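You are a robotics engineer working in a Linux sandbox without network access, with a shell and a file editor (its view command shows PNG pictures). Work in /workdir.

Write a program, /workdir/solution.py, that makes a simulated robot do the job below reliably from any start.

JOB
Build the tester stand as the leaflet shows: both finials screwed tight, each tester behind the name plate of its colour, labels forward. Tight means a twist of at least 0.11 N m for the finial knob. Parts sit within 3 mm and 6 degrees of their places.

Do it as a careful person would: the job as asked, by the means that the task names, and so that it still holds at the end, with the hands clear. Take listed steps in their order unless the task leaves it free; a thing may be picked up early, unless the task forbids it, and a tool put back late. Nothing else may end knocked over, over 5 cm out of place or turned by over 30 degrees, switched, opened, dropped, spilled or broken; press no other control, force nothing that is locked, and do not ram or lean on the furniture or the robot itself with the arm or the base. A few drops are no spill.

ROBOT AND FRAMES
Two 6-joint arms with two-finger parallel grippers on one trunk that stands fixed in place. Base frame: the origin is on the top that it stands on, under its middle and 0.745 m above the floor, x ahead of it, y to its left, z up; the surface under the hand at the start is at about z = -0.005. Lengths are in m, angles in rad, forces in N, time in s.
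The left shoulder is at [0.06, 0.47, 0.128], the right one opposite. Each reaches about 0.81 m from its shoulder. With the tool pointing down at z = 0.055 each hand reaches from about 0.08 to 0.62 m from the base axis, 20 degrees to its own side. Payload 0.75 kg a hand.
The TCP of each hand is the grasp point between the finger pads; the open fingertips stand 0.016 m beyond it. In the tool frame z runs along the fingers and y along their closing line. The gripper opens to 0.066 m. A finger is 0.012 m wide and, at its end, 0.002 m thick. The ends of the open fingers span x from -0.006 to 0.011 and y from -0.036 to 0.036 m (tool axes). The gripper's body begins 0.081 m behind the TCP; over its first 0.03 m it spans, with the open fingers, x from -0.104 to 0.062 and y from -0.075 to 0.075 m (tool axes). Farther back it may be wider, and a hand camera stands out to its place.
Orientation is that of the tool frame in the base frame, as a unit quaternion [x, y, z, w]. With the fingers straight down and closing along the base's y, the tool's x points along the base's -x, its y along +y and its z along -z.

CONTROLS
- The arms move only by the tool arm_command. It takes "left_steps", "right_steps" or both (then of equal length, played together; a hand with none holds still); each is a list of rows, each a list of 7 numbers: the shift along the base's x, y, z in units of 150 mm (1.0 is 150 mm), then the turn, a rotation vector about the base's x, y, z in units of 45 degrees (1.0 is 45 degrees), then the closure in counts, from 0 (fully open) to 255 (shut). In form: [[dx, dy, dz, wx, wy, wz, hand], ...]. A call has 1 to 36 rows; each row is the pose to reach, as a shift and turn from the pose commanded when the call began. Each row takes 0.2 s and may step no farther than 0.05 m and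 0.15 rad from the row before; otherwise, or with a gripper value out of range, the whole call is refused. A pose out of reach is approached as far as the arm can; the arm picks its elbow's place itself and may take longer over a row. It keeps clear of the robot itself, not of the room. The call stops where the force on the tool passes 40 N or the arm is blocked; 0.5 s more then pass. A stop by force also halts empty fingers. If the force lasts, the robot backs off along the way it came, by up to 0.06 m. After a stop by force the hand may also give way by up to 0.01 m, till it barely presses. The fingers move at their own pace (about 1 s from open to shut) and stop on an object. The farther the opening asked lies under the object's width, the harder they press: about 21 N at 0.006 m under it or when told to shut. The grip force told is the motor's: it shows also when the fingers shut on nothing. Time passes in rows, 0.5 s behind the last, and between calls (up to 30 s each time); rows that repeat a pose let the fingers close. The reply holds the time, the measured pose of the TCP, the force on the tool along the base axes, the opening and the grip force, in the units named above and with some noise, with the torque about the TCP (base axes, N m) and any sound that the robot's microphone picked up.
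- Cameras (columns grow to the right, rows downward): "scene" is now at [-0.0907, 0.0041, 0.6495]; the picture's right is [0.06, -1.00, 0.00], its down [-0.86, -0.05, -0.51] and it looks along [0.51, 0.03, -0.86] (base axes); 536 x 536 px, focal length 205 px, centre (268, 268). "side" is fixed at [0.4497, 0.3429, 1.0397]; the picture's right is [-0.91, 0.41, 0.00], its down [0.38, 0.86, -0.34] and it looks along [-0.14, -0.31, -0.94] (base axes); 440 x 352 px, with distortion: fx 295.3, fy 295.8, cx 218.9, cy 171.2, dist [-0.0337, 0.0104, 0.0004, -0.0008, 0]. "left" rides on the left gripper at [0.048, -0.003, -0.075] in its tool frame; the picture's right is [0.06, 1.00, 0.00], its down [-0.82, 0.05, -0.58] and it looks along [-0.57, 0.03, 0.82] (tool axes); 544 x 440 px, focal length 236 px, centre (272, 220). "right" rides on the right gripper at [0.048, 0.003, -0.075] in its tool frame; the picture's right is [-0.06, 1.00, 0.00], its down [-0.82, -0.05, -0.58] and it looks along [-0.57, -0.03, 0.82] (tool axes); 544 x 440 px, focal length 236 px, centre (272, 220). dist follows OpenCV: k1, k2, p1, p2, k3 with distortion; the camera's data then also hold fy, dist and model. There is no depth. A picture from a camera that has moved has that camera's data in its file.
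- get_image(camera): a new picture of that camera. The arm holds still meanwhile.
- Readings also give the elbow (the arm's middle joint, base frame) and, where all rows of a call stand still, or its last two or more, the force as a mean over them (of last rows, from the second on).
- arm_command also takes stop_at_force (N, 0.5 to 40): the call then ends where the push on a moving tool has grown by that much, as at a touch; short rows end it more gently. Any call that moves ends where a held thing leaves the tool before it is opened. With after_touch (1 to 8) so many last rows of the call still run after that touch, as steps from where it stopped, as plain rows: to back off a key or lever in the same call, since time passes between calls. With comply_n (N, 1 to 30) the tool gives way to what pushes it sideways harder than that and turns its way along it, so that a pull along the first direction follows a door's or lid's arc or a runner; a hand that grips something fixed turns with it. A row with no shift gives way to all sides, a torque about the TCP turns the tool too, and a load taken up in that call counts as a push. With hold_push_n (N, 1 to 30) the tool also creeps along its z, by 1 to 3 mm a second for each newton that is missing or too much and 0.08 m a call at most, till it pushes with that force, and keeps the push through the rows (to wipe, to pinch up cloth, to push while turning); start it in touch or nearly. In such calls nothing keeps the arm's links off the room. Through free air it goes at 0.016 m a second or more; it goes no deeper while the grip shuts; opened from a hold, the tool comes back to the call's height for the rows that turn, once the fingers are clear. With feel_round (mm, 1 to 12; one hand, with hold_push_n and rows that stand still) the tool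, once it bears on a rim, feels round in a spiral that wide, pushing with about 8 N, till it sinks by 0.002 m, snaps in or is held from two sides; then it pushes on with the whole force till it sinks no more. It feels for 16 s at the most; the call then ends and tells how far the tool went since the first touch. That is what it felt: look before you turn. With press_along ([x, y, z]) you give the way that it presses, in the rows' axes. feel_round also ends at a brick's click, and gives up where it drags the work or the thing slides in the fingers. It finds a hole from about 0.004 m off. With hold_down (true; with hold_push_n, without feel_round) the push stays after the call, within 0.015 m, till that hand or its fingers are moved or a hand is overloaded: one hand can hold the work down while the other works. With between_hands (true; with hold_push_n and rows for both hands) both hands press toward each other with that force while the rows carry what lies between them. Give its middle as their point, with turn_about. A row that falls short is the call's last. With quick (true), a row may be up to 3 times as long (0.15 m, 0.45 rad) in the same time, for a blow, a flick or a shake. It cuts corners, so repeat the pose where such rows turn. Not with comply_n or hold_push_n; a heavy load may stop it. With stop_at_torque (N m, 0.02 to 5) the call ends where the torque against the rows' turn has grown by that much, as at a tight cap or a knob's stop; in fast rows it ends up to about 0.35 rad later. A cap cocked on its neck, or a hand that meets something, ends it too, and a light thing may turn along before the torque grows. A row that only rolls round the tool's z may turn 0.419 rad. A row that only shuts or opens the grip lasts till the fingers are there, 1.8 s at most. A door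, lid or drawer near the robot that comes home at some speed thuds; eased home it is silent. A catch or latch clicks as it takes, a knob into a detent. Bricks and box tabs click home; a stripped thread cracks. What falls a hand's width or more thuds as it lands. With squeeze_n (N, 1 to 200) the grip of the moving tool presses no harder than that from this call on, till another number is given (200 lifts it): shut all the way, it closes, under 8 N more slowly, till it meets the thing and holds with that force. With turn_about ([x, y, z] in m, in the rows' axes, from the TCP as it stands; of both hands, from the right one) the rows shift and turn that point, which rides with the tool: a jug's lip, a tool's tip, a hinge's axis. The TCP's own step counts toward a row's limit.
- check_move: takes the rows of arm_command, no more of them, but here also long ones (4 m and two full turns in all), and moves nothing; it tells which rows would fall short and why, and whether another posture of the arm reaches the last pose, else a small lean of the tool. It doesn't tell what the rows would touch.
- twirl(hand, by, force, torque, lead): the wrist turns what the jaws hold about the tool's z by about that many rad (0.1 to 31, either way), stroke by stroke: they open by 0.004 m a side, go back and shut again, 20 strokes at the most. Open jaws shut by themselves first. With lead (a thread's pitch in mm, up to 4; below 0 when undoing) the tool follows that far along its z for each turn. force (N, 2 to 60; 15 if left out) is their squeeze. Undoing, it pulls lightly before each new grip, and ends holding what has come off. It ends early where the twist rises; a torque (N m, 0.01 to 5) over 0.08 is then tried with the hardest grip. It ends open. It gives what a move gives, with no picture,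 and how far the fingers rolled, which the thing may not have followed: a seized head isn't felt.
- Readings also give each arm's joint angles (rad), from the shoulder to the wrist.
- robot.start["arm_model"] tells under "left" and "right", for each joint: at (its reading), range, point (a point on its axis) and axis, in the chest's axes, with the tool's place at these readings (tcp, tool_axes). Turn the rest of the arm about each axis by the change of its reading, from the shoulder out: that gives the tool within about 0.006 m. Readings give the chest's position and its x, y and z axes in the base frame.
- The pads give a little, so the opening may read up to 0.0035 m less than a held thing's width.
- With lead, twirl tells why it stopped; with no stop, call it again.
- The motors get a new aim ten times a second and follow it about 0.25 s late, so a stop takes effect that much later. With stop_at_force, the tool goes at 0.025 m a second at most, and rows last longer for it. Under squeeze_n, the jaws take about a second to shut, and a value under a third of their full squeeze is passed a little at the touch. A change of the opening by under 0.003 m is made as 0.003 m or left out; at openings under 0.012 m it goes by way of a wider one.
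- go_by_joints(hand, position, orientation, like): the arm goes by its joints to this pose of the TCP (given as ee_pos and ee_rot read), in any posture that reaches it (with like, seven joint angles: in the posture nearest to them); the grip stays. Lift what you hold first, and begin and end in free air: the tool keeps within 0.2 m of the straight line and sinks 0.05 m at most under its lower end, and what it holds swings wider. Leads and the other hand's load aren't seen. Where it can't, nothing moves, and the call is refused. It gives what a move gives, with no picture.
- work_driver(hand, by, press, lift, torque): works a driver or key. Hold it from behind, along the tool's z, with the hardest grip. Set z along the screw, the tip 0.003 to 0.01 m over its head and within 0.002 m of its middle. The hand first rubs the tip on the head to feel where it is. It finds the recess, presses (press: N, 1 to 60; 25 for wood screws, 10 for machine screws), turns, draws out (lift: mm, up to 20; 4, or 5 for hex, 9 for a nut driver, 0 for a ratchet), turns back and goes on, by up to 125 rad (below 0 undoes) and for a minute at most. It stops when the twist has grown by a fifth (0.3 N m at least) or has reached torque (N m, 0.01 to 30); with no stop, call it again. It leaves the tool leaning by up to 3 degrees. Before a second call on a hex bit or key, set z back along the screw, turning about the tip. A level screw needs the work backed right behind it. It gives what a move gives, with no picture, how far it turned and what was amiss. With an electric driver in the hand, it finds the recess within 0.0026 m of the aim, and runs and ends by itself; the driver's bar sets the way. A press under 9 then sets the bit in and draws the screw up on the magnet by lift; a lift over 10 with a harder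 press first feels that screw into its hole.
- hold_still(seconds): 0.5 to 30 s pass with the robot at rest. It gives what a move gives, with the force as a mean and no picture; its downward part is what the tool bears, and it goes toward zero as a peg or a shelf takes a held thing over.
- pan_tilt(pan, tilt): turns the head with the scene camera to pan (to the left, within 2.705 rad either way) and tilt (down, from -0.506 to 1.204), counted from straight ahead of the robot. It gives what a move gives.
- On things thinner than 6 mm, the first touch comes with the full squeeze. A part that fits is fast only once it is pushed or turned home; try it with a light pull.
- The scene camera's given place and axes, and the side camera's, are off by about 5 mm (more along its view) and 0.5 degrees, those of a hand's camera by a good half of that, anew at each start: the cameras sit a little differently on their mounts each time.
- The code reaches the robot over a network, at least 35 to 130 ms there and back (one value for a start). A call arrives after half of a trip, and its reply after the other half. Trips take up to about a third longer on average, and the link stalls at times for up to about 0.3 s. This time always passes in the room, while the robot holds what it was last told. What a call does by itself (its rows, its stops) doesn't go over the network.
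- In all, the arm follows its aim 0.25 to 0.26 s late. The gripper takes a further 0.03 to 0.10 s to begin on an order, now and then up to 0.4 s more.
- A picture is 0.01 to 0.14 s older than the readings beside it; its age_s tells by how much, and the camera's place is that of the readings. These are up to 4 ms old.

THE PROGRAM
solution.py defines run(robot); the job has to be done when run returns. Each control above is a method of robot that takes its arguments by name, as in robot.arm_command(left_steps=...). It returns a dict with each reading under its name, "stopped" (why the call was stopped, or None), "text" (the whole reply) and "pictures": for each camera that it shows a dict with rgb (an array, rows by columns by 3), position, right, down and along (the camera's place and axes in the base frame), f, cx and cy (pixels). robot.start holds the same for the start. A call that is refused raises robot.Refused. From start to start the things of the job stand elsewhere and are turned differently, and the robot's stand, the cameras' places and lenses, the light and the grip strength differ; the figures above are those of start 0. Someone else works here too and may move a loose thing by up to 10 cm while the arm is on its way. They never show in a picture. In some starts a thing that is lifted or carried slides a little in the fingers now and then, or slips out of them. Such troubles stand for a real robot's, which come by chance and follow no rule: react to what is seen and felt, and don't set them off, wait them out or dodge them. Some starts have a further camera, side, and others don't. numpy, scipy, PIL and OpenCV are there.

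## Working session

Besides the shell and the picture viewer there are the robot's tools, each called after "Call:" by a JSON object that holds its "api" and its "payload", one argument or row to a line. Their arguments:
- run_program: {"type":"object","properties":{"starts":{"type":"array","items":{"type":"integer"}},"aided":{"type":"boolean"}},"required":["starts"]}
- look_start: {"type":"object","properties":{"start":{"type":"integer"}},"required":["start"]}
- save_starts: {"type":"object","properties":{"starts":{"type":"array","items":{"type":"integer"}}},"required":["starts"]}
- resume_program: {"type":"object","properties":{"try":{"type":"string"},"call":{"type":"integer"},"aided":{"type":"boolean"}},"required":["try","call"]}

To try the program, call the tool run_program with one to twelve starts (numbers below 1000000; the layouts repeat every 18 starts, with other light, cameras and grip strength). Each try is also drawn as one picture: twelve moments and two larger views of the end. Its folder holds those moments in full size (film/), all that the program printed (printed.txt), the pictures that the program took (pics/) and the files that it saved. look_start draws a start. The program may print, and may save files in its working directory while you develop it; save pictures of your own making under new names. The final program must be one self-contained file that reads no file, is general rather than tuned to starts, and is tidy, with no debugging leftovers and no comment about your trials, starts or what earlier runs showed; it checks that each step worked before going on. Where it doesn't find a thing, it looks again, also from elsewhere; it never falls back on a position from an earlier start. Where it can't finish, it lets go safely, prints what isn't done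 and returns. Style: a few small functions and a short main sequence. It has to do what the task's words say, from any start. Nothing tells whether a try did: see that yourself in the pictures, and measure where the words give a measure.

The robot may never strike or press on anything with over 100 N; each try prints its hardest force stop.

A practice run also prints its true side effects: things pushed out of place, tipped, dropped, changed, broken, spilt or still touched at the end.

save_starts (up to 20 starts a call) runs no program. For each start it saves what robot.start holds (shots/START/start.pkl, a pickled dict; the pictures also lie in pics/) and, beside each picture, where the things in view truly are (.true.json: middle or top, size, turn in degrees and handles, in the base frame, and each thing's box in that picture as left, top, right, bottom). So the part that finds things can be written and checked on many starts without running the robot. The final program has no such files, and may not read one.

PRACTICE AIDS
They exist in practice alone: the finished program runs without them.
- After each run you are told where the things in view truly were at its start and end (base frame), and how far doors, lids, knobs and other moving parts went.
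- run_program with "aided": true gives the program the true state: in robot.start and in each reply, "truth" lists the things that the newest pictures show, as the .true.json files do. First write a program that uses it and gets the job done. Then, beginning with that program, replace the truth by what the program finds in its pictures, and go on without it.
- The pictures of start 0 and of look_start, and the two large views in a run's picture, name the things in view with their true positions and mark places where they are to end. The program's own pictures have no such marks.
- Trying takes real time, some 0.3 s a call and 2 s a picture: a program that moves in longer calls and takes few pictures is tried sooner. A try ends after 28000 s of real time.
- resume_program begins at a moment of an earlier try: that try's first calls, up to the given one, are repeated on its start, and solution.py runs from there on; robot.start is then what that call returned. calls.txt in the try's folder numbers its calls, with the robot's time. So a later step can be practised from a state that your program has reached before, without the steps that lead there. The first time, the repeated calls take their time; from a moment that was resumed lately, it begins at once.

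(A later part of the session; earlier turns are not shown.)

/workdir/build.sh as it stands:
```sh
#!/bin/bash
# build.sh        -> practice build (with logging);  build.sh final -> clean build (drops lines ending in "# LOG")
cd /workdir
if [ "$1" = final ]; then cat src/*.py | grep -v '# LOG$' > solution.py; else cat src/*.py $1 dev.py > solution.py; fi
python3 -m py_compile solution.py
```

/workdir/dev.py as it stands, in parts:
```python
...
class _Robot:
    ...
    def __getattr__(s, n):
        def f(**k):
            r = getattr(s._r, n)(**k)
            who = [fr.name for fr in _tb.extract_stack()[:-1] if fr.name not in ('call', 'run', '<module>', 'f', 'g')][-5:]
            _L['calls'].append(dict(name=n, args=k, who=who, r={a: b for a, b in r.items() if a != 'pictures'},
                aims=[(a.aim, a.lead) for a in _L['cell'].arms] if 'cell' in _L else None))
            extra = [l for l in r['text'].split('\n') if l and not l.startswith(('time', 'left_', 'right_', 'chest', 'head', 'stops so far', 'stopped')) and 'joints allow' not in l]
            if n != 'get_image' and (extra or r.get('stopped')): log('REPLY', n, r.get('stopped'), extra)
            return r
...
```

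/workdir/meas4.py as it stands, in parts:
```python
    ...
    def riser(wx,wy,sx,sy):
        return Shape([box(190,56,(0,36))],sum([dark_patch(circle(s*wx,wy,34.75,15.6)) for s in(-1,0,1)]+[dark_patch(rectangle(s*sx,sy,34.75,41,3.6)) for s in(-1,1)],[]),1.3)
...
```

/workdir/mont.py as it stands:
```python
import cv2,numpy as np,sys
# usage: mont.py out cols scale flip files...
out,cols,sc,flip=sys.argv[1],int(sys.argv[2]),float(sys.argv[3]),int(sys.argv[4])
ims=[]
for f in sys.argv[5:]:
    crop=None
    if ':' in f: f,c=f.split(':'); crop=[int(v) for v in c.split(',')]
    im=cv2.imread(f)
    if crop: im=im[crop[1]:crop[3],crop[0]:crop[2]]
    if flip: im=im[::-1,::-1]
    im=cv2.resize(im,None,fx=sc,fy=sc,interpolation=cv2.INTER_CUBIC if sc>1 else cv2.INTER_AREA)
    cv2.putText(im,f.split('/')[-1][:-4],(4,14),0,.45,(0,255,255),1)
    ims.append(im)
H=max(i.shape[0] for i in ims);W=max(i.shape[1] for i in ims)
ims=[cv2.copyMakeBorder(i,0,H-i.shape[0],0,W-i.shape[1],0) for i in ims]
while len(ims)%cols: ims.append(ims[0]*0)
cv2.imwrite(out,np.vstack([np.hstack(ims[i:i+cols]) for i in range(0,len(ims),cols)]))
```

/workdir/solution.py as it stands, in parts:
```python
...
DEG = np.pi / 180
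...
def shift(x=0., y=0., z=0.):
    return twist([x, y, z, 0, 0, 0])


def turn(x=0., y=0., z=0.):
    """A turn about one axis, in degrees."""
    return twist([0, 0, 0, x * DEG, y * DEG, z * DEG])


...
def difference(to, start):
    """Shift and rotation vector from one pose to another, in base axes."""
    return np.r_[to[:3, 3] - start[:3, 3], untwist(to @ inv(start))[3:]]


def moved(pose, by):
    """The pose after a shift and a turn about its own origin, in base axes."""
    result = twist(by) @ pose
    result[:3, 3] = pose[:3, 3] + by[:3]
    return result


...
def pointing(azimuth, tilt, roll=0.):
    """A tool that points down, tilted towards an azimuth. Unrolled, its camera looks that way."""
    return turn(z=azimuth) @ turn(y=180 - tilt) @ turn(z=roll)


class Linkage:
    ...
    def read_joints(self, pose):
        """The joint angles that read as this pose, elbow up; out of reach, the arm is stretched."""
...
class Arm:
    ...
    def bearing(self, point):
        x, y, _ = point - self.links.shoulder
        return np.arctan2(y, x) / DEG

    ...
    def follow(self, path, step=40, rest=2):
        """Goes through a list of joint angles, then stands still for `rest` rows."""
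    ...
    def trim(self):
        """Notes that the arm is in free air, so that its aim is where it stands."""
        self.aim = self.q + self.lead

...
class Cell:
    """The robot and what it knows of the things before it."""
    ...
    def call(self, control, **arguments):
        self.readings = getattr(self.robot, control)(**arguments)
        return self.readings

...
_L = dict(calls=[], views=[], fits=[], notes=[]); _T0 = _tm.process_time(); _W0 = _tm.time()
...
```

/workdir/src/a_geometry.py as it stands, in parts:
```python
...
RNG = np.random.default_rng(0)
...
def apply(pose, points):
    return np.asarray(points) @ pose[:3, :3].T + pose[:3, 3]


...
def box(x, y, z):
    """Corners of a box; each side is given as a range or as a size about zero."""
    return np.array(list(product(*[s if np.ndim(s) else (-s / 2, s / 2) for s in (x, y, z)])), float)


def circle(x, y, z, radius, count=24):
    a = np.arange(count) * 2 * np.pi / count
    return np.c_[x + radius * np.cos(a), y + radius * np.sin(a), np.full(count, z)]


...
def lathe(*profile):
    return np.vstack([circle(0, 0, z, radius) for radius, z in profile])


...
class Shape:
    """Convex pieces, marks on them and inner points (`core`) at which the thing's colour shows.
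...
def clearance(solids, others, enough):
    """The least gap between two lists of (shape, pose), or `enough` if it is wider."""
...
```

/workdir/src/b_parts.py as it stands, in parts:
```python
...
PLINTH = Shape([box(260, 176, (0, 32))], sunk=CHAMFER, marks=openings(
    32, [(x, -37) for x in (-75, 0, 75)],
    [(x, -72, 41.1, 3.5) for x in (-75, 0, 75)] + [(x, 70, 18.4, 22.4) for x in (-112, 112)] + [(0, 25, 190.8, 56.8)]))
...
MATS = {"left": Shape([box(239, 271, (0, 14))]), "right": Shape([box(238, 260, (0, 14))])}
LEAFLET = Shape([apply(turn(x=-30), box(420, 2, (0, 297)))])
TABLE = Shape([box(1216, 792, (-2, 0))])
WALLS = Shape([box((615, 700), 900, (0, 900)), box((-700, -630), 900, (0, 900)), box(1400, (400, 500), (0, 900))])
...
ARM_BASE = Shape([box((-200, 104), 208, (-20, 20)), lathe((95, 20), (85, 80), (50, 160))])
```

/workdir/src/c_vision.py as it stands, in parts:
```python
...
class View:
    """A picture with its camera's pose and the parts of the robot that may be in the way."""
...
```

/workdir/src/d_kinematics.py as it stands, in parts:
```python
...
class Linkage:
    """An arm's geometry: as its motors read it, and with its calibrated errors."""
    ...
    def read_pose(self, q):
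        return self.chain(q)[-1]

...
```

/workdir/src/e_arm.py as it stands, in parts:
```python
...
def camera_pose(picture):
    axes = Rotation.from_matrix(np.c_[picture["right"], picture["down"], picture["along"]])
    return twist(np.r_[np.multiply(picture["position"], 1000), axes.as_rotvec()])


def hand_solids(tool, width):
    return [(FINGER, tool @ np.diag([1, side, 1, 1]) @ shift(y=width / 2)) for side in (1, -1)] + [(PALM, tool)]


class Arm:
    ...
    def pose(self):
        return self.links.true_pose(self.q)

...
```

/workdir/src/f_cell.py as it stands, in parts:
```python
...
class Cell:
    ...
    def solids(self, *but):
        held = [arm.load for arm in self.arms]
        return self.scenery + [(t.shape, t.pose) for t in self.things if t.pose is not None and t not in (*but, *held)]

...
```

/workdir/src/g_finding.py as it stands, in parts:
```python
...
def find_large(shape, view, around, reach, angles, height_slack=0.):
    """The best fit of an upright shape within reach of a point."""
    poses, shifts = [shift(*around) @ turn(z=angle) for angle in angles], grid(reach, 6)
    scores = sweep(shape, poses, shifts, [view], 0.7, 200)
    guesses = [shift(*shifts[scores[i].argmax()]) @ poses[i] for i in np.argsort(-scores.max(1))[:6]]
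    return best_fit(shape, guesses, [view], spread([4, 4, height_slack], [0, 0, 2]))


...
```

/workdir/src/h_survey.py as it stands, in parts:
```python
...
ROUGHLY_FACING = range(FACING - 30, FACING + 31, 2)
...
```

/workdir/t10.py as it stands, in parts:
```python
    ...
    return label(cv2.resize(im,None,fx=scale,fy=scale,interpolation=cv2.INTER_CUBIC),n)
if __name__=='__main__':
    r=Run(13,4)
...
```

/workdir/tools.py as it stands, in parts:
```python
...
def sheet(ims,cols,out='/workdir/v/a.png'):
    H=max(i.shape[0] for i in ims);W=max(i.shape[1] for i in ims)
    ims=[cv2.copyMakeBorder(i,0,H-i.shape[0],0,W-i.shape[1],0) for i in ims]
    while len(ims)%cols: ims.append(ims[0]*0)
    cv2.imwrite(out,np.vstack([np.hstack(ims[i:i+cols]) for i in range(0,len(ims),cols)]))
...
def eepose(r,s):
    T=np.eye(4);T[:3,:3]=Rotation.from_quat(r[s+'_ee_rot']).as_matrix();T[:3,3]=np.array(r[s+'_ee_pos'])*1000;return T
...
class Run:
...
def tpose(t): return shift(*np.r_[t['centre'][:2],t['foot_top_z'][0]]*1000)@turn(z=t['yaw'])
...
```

```bash
cd /workdir && cat > x_noise2.py <<'E'
_run = None
def _run(robot):
    cell = Cell(robot)
    for arm in cell.arms: arm.follow([arm.q - [0, 0.11, 0, 0, 0, 0]], step=20)
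    for arm in cell.arms: arm.follow([arm.home])
    a = cell.arms[0]
    def go(tag, rows, **k):
        q0 = a.q; P = a.reading; J = np.delete(cell.readings['left_joint angles'], 2)
        cell.call("arm_command", left_steps=[(np.array(r, float)/np.repeat([150,45*DEG],3)).tolist()+[0] for r in rows], **k)
        _L['notes'].append((tag, difference(a.reading, P), np.delete(cell.readings['left_joint angles'], 2) - J, a.links.read_joints(moved(P, np.array(rows[-1], float))) - q0, rows[-1], a.bearing(P[:3, 3])))
    ramp = lambda d, n, rest: [[0, 0, -d * j / n, 0, 0, 0] for j in range(1, n + 1)] + [[0, 0, -d, 0, 0, 0]] * rest
    forms = {'6 in 1+2': ramp(6, 1, 2), '6 in 1+0': ramp(6, 1, 0), '6 in 1+6': ramp(6, 1, 6), '6 in 2+2': ramp(6, 2, 2), '6 in 3+2': ramp(6, 3, 2), '6 in 3+8': ramp(6, 3, 8), '6 in 12+2': ramp(6, 12, 2),
             '3 in 1+2': ramp(3, 1, 2), '1.5 in 1+2': ramp(1.5, 1, 2), '6 ease': [[0, 0, -d, 0, 0, 0] for d in (3, 4.5, 5.3, 5.7, 5.9, 6, 6)], '6 slow-fast': [[0, 0, -d, 0, 0, 0] for d in (1, 2, 6, 6, 6)]}
    for y in (120, 10):
        for tag, rows in forms.items():
            a.follow([a.links.read_joints(shift(170, y, z) @ pointing(-50, 10)) for z in (200, 180)]); a.trim()
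            for i in range(14): go(tag, rows)
            a.trim()
E
./build.sh && cat x_noise2.py >> solution.py; cat > t14.py <<'E'
from tools import *
r=Run()
for tag in dict.fromkeys(n[0] for n in r.notes):
    N=[n for n in r.notes if n[0]==tag]
    e=np.array([(n[1]-n[4])[:3]@turn(z=n[5])[:3,:3] for n in N]);j=np.array([n[2]-n[3] for n in N])*1e3
    print('%-12s'%tag,'pos sd',e.std(0),'max',abs(e).max(0),'joint sd',j.std(0).round(1),'q3',' '.join('%.0f'%x for x in j[14:,2]))
E
```

```text
(no output)
```

Call:
{"api": "run_program", "payload": {
  "starts": [4],
  "aided": true
}}

```text
start 4: the program ran to its end; ended at 582 s after 334 calls; force stops 0; side effects: none; picture: runs/017_start4/film.png
truly, at the start (base frame, m): display plinth middle [0.327, 0.064, 0.008], turned -84.0 degrees; riser middle [0.357, 0.353, 0.024], turned -86.0 degrees; display post middle [0.49, -0.121, 0.095], turned -80.0 degrees; display post middle [0.515, -0.269, 0.095], turned -80.0 degrees; header card middle [0.429, 0.359, 0.032], turned -86.0 degrees; name plate middle [0.288, 0.275, 0.01], turned -86.0 degrees; tester middle [0.371, -0.258, 0.05], turned -45.0 degrees; name plate middle [0.221, 0.302, 0.01], turned -86.0 degrees; tester middle [0.416, -0.134, 0.05], turned -55.0 degrees; name plate middle [0.277, 0.419, 0.01], turned -86.0 degrees; tester middle [0.441, -0.282, 0.05], turned -70.0 degrees; name plate middle [0.214, 0.382, 0.01], turned -86.0 degrees; tester middle [0.443, -0.215, 0.05], turned 110.0 degrees; name plate middle [0.282, 0.347, 0.01], turned -86.0 degrees; tester middle [0.358, -0.179, 0.05], turned -95.0 degrees; blotter cup middle [0.522, -0.385, 0.007], turned 11.0 degrees
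truly, at the end (base frame, m): display plinth middle [0.327, 0.064, 0.008], turned -84.0 degrees; riser middle [0.357, 0.353, 0.024], turned -86.0 degrees; display post middle [0.49, -0.121, 0.095], turned -80.0 degrees; display post middle [0.515, -0.269, 0.095], turned -80.0 degrees; header card middle [0.429, 0.359, 0.032], turned -86.0 degrees; name plate middle [0.288, 0.275, 0.01], turned -86.0 degrees; tester middle [0.371, -0.258, 0.05], turned -45.0 degrees; name plate middle [0.221, 0.302, 0.01], turned -86.0 degrees; tester middle [0.416, -0.134, 0.05], turned -55.0 degrees; name plate middle [0.277, 0.419, 0.01], turned -86.0 degrees; tester middle [0.441, -0.282, 0.05], turned -70.0 degrees; name plate middle [0.214, 0.382, 0.01], turned -86.0 degrees; tester middle [0.443, -0.215, 0.05], turned 110.0 degrees; name plate middle [0.282, 0.347, 0.01], turned -86.0 degrees; tester middle [0.358, -0.179, 0.05], turned -95.0 degrees; blotter cup middle [0.522, -0.385, 0.007], turned 11.0 degrees
```

```bash
cd /workdir && ./build.sh && python3 t14.py
```

```text
6 in 1+2     pos sd [0.7  0.15 0.64] max [1.53 0.3  1.5 ] joint sd [0.  1.9 3.3 0.9 2.4 1.7] q3 -0 8 -1 -7 1 0 -3 -4 7 -1 2 0 0 7
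6 in 1+0     pos sd [0.65 0.18 1.04] max [1.19 0.46 3.6 ] joint sd [0.3 1.9 3.5 0.9 2.3 1.7] q3 -8 -6 0 1 -3 4 1 -4 5 -2 2 -2 4 0
6 in 1+6     pos sd [0.52 0.16 0.94] max [1.04 0.36 2.8 ] joint sd [0.6 1.8 2.8 1.  2.3 1.3] q3 -2 -1 3 -4 3 4 -2 7 -0 -3 1 2 -2 2
6 in 2+2     pos sd [0.59 0.15 0.91] max [1.65 0.35 2.2 ] joint sd [0.4 2.  3.2 0.9 2.5 1.6] q3 -5 2 2 -1 -4 2 4 2 2 -9 4 -3 4 3
6 in 3+2     pos sd [0.64 0.26 1.  ] max [1.39 0.63 4.3 ] joint sd [0.5 2.2 3.3 1.  2.5 2. ] q3 -12 2 -0 -6 3 6 1 0 -4 3 -3 2 -3 1
6 in 3+8     pos sd [0.52 0.22 1.03] max [1.   0.56 4.3 ] joint sd [0.4 2.  3.1 1.3 2.5 1.8] q3 2 7 3 1 4 -9 5 2 1 -3 -4 -2 4 -2
6 in 12+2    pos sd [0.62 0.15 0.99] max [1.23 0.31 2.4 ] joint sd [0.9 2.1 3.5 1.5 3.5 2.9] q3 -2 2 -1 2 -1 1 7 -6 -2 1 3 -3 4 -2
3 in 1+2     pos sd [0.6  0.23 0.96] max [1.33 0.85 2.5 ] joint sd [0.2 1.3 3.2 0.5 2.2 1.1] q3 -7 0 2 -1 -1 3 -3 -5 -1 8 -1 3 6 -2
1.5 in 1+2   pos sd [0.55 0.15 0.58] max [1.68 0.34 1.5 ] joint sd [0.  1.1 2.3 0.5 1.5 0.8] q3 3 -1 2 -1 5 -1 2 -4 1 -1 -0 1 -0 2
6 ease       pos sd [0.57 0.19 0.99] max [1.52 0.54 3.4 ] joint sd [0.4 2.4 2.8 0.9 2.4 1.6] q3 -7 1 1 2 2 -1 2 -2 -1 3 -3 -1 4 -3
6 slow-fast  pos sd [0.63 0.31 0.92] max [1.8  0.92 3.3 ] joint sd [0.5 2.1 3.  1.5 2.5 1.7] q3 6 -1 5 1 -4 -1 1 -1 0 2 3 -2 2 -5
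```

```bash
cd /workdir && cat > t15.py <<'E'
from tools import *
r=Run(17,4);L=r.links[0]
C=[c for c in r.calls if c['who'][-1]=='go']
im=np.full((900,1500,3),255,'u1')
for g in range(0,len(C),14):
    G=C[g:g+14];P=eepose(G[0]['r'],'left');J=np.array([np.delete(c['r']['left_joint angles'],2) for c in G]);d=G[0]['args']['left_steps'][-1][2]*150
    A=np.array([L.read_joints(shift(z=d*i)@P) for i in range(14)]);E=J-A;E-=E.mean(0)
    half=g>=len(C)//2;col=[int(x) for x in RNG.integers(0,220,3)]
    allJ=np.array([np.delete(c['r']['left_joint angles'],2) for c in (C[len(C)//2:] if half else C[:len(C)//2])])
    for row,j in enumerate((1,2,4)):
        u=np.c_[20+750*half+700*(J[:,j]-allJ[:,j].min())/np.ptp(allJ[:,j]),150+300*row-E[:,j]*2e4].astype(np.int32)
        for p in u: cv2.circle(im,tuple(p.tolist()),3,col,-1)
        if g%(len(C)//2)==0: print(j,allJ[:,j].min(),allJ[:,j].max())
cv2.imwrite('v/a.png',im)
E
python3 t15.py
```

```text
1 -0.059 0.033
2 1.808 2.012
4 0.944 1.23
1 0.295 0.361
2 1.344 1.559
4 1.077 1.351
```

View /workdir/v/a.png

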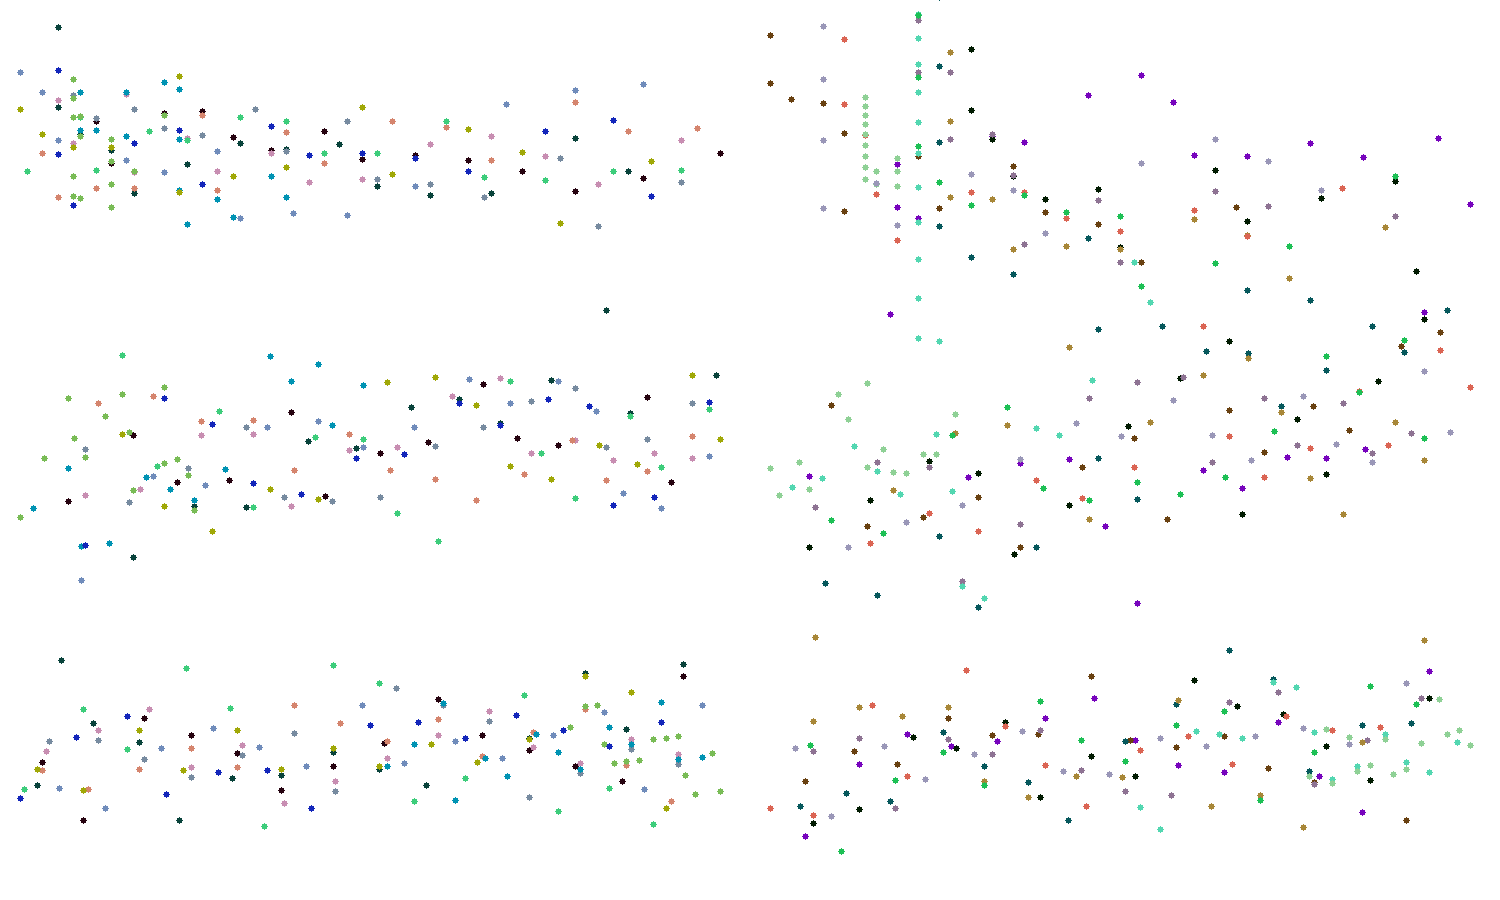

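```bash
cd /workdir
cat > lay.py <<'E'
from tools import *
def layout(k):
    S=pickle.load(open(f'/workdir/shots/{k}/start.pkl','rb'))
    class R: start=S
    c=Cell(R);T={}
    for f in glob.glob(f'/workdir/shots/{k}/pics/*.true.json'):
        for t in json.load(open(f))['things']: T[t['name'],tuple(t['centre'])]=t
    T=list(T.values());by=lambda n:[t for t in T if t['name']==n]
    c.plinth.pose=tpose(by('display plinth')[0]);c.table=c.plinth.pose[2,3]
    c.riser.pose=tpose(by('riser')[0]);c.header.pose=tpose(by('header card')[0])
    for L,n in((c.posts,'display post'),(c.plates,'name plate'),(c.testers,'tester')):
        for t,x in zip(L,by(n)): t.pose=tpose(x)
    for t in c.posts+c.plates+[c.header]: t.sunk=10
    x=by('blotter cup')
    if x: x=x[0];c.cup.pose=tpose(x) if x['tilt']<20 else shift(*np.array(x['centre'])*1000)@turn(z=x['yaw'])@turn(y=90)@shift(z=-47)
    p=S['pictures']['scene'];o=View(p,camera_pose(p),[s for a in c.arms for s in a.solids(a.q)])
    c.scenery.append((WALLS,find_large(TABLE,o,(310,0,c.table),(120,160),range(-105,-74)).pose))
    c.scenery.append((LEAFLET,find_large(LEAFLET,o,(530,0,c.table),150,ROUGHLY_FACING).pose))
    c.scenery.append((MATS['left'],c.header.pose@shift(0,-106,-4)));m=c.posts[0].pose.copy();m[:3,3]=(m+c.posts[1].pose)[:3,3]/2
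    c.scenery.append((MATS['right'],m@shift(0,-100,-4)))
    return c
def topview(c,extra=(),name=''):
    im=np.full((330,520,3),255,'u1')
    for (sh,p),col in [(s,(0,0,0)) for s in c.solids()]+[(s,(0,0,255)) for s in extra]:
        if sh is WALLS: continue
        P=apply(p,sh.points);u=np.c_[260-P[:,1]*.48,310-P[:,0]*.48].astype(np.int32);cv2.polylines(im,[cv2.convexHull(u)],True,col)
        if sh is PLINTH:
            for q in apply(p,[(-112,70,0),(112,70,0)]): cv2.circle(im,(int(260-q[1]*.48),int(310-q[0]*.48)),4,col,-1)
    cv2.putText(im,str(name),(4,20),0,.7,(255,0,0),2);return im
def cached(k):
    f=f'/workdir/v/lay{k}.pkl'
    if not os.path.exists(f):
        c=layout(k);nm={id(v):n for n,v in globals().items()};nm.update({id(v):f"MATS['{n}']" for n,v in MATS.items()})
        pickle.dump(([(t.pose,t.sunk) for t in c.things],[(nm[id(s)],p) for s,p in c.scenery]),open(f,'wb'))
    class R: start=pickle.load(open(f'/workdir/shots/{k}/start.pkl','rb'))
    c=Cell(R);th,sc=pickle.load(open(f,'rb'));c.scenery=[(eval(a),p) for a,p in sc]
    for t,x in zip(c.things,th): t.pose,t.sunk=x
    c.table=c.plinth.pose[2,3];return c
if __name__=='__main__': sheet([topview(cached(k),name=k) for k in (0,1,3,6,7,9,10,12,13,14,15,2)],3)
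E
python3 lay.py
```

```text
(no output)
```

View /workdir/v/a.png

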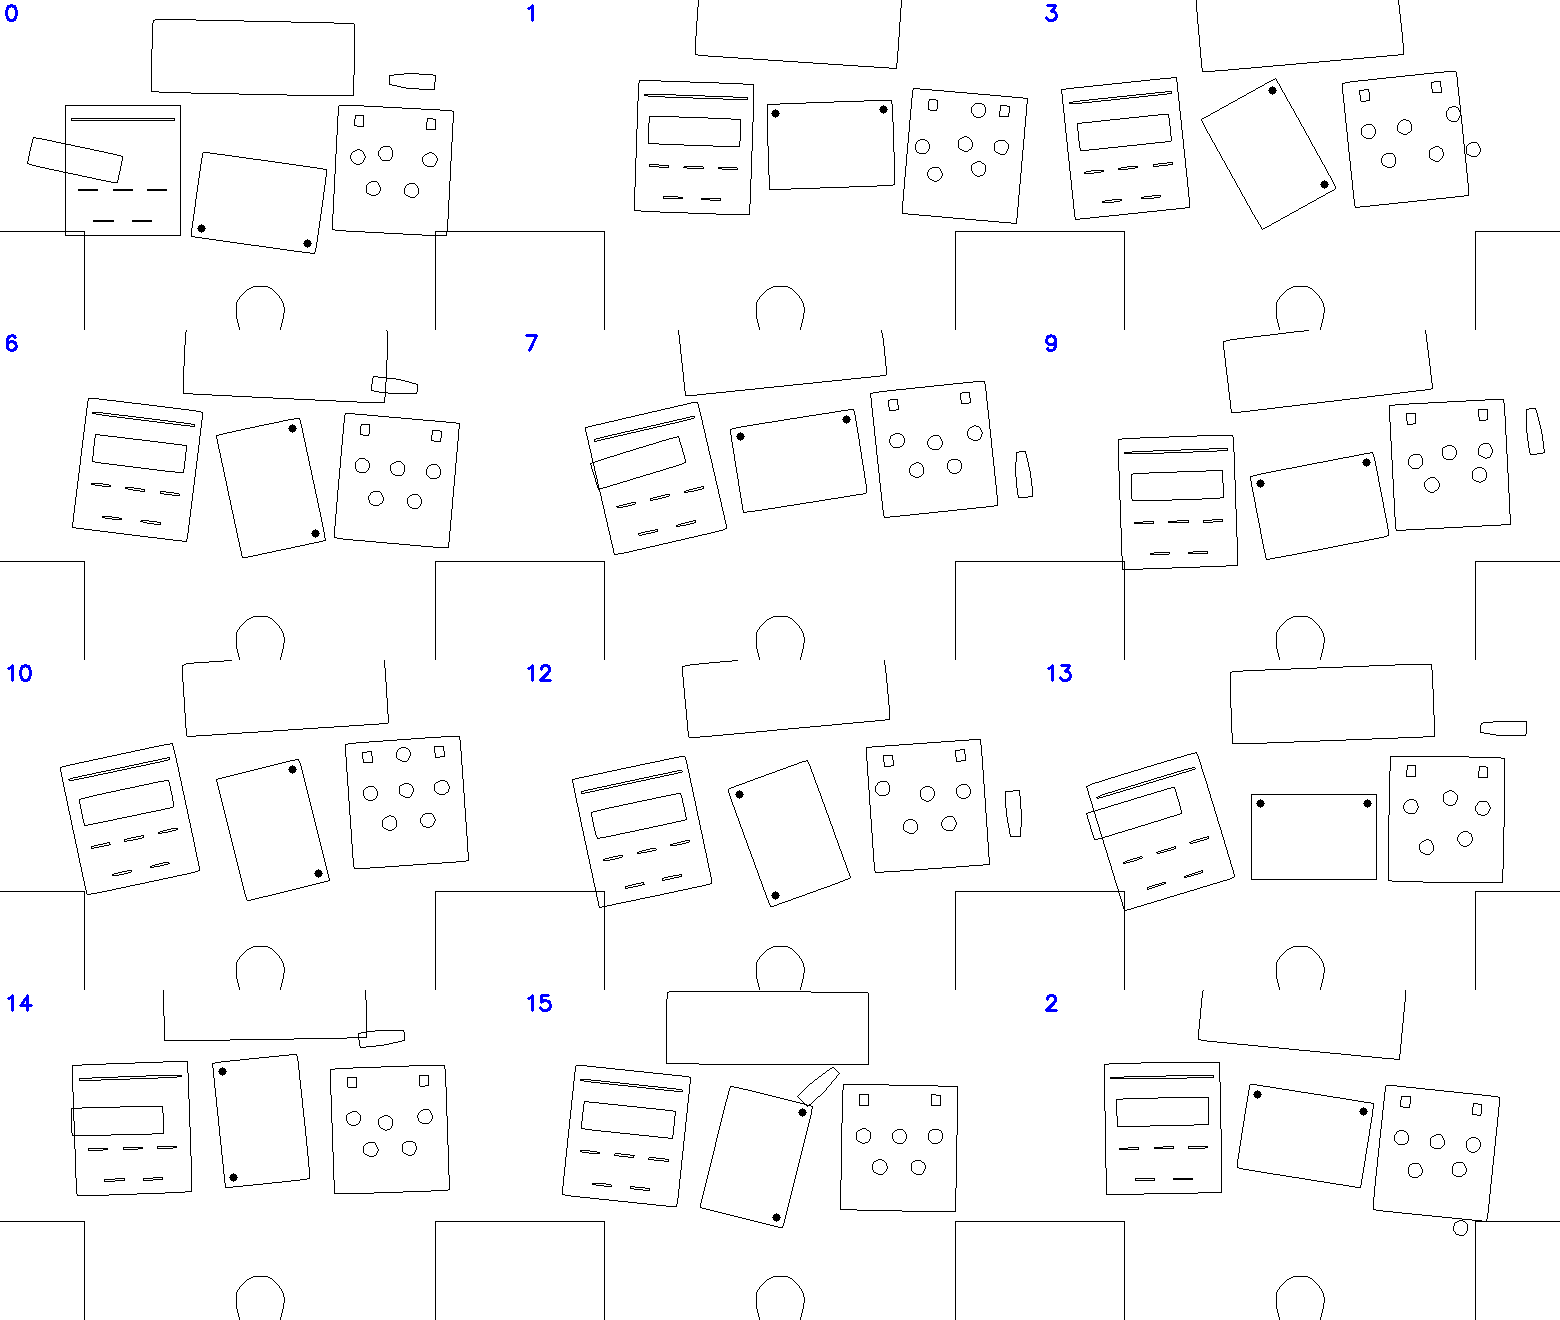

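```bash
cd /workdir && cat > t12.py <<'E'
from tools import *
import re
P=pickle.load(open('runs/015_start4/probe.pkl','rb'));L=Linkage((60,-470,128))
for prof in [((95,20),(85,80),(50,160)),((95,20),(100,80),(70,160)),((90,20),(95,100),(80,160)),((85,20),(95,110),(95,160)),((85,20),(100,100),(60,170)),((85,20),(103,90),(50,160))]:
    S=Shape([box((-200,104),208,(-20,20)),lathe(*prof)]);bad=[];ok=[]
    for p in P:
        g=clearance(hand_solids(L.read_pose(p[3]),38),[(S,shift(60,-470))],100);(bad if 'row 3' in p[4]['text'] else ok).append(g)
    print(prof,np.sort(bad)[-4:].round(),sum(np.array(ok)<4))
E
python3 t12.py; for k in 1 2 5 10 15; do ls shots/$k/pics/*scene.png; done; python3 mont.py v/a.png 3 2 0 $(for k in 1 2 5 10 15 17; do echo $(ls shots/$k/pics/*scene.png):220,200,480,380; done)
```

```text
((95, 20), (85, 80), (50, 160)) [15. 16. 17. 20.] 5
((95, 20), (100, 80), (70, 160)) [12. 13. 13. 17.] 8
((90, 20), (95, 100), (80, 160)) [12. 12. 13. 15.] 8
((85, 20), (95, 110), (95, 160)) [12. 12. 12. 13.] 10
((85, 20), (100, 100), (60, 170)) [12. 12. 13. 16.] 9
((85, 20), (103, 90), (50, 160)) [12. 13. 14. 17.] 8
shots/1/pics/000_scene.png
shots/2/pics/000_scene.png
shots/5/pics/000_scene.png
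shots/10/pics/000_scene.png
shots/15/pics/000_scene.png
```

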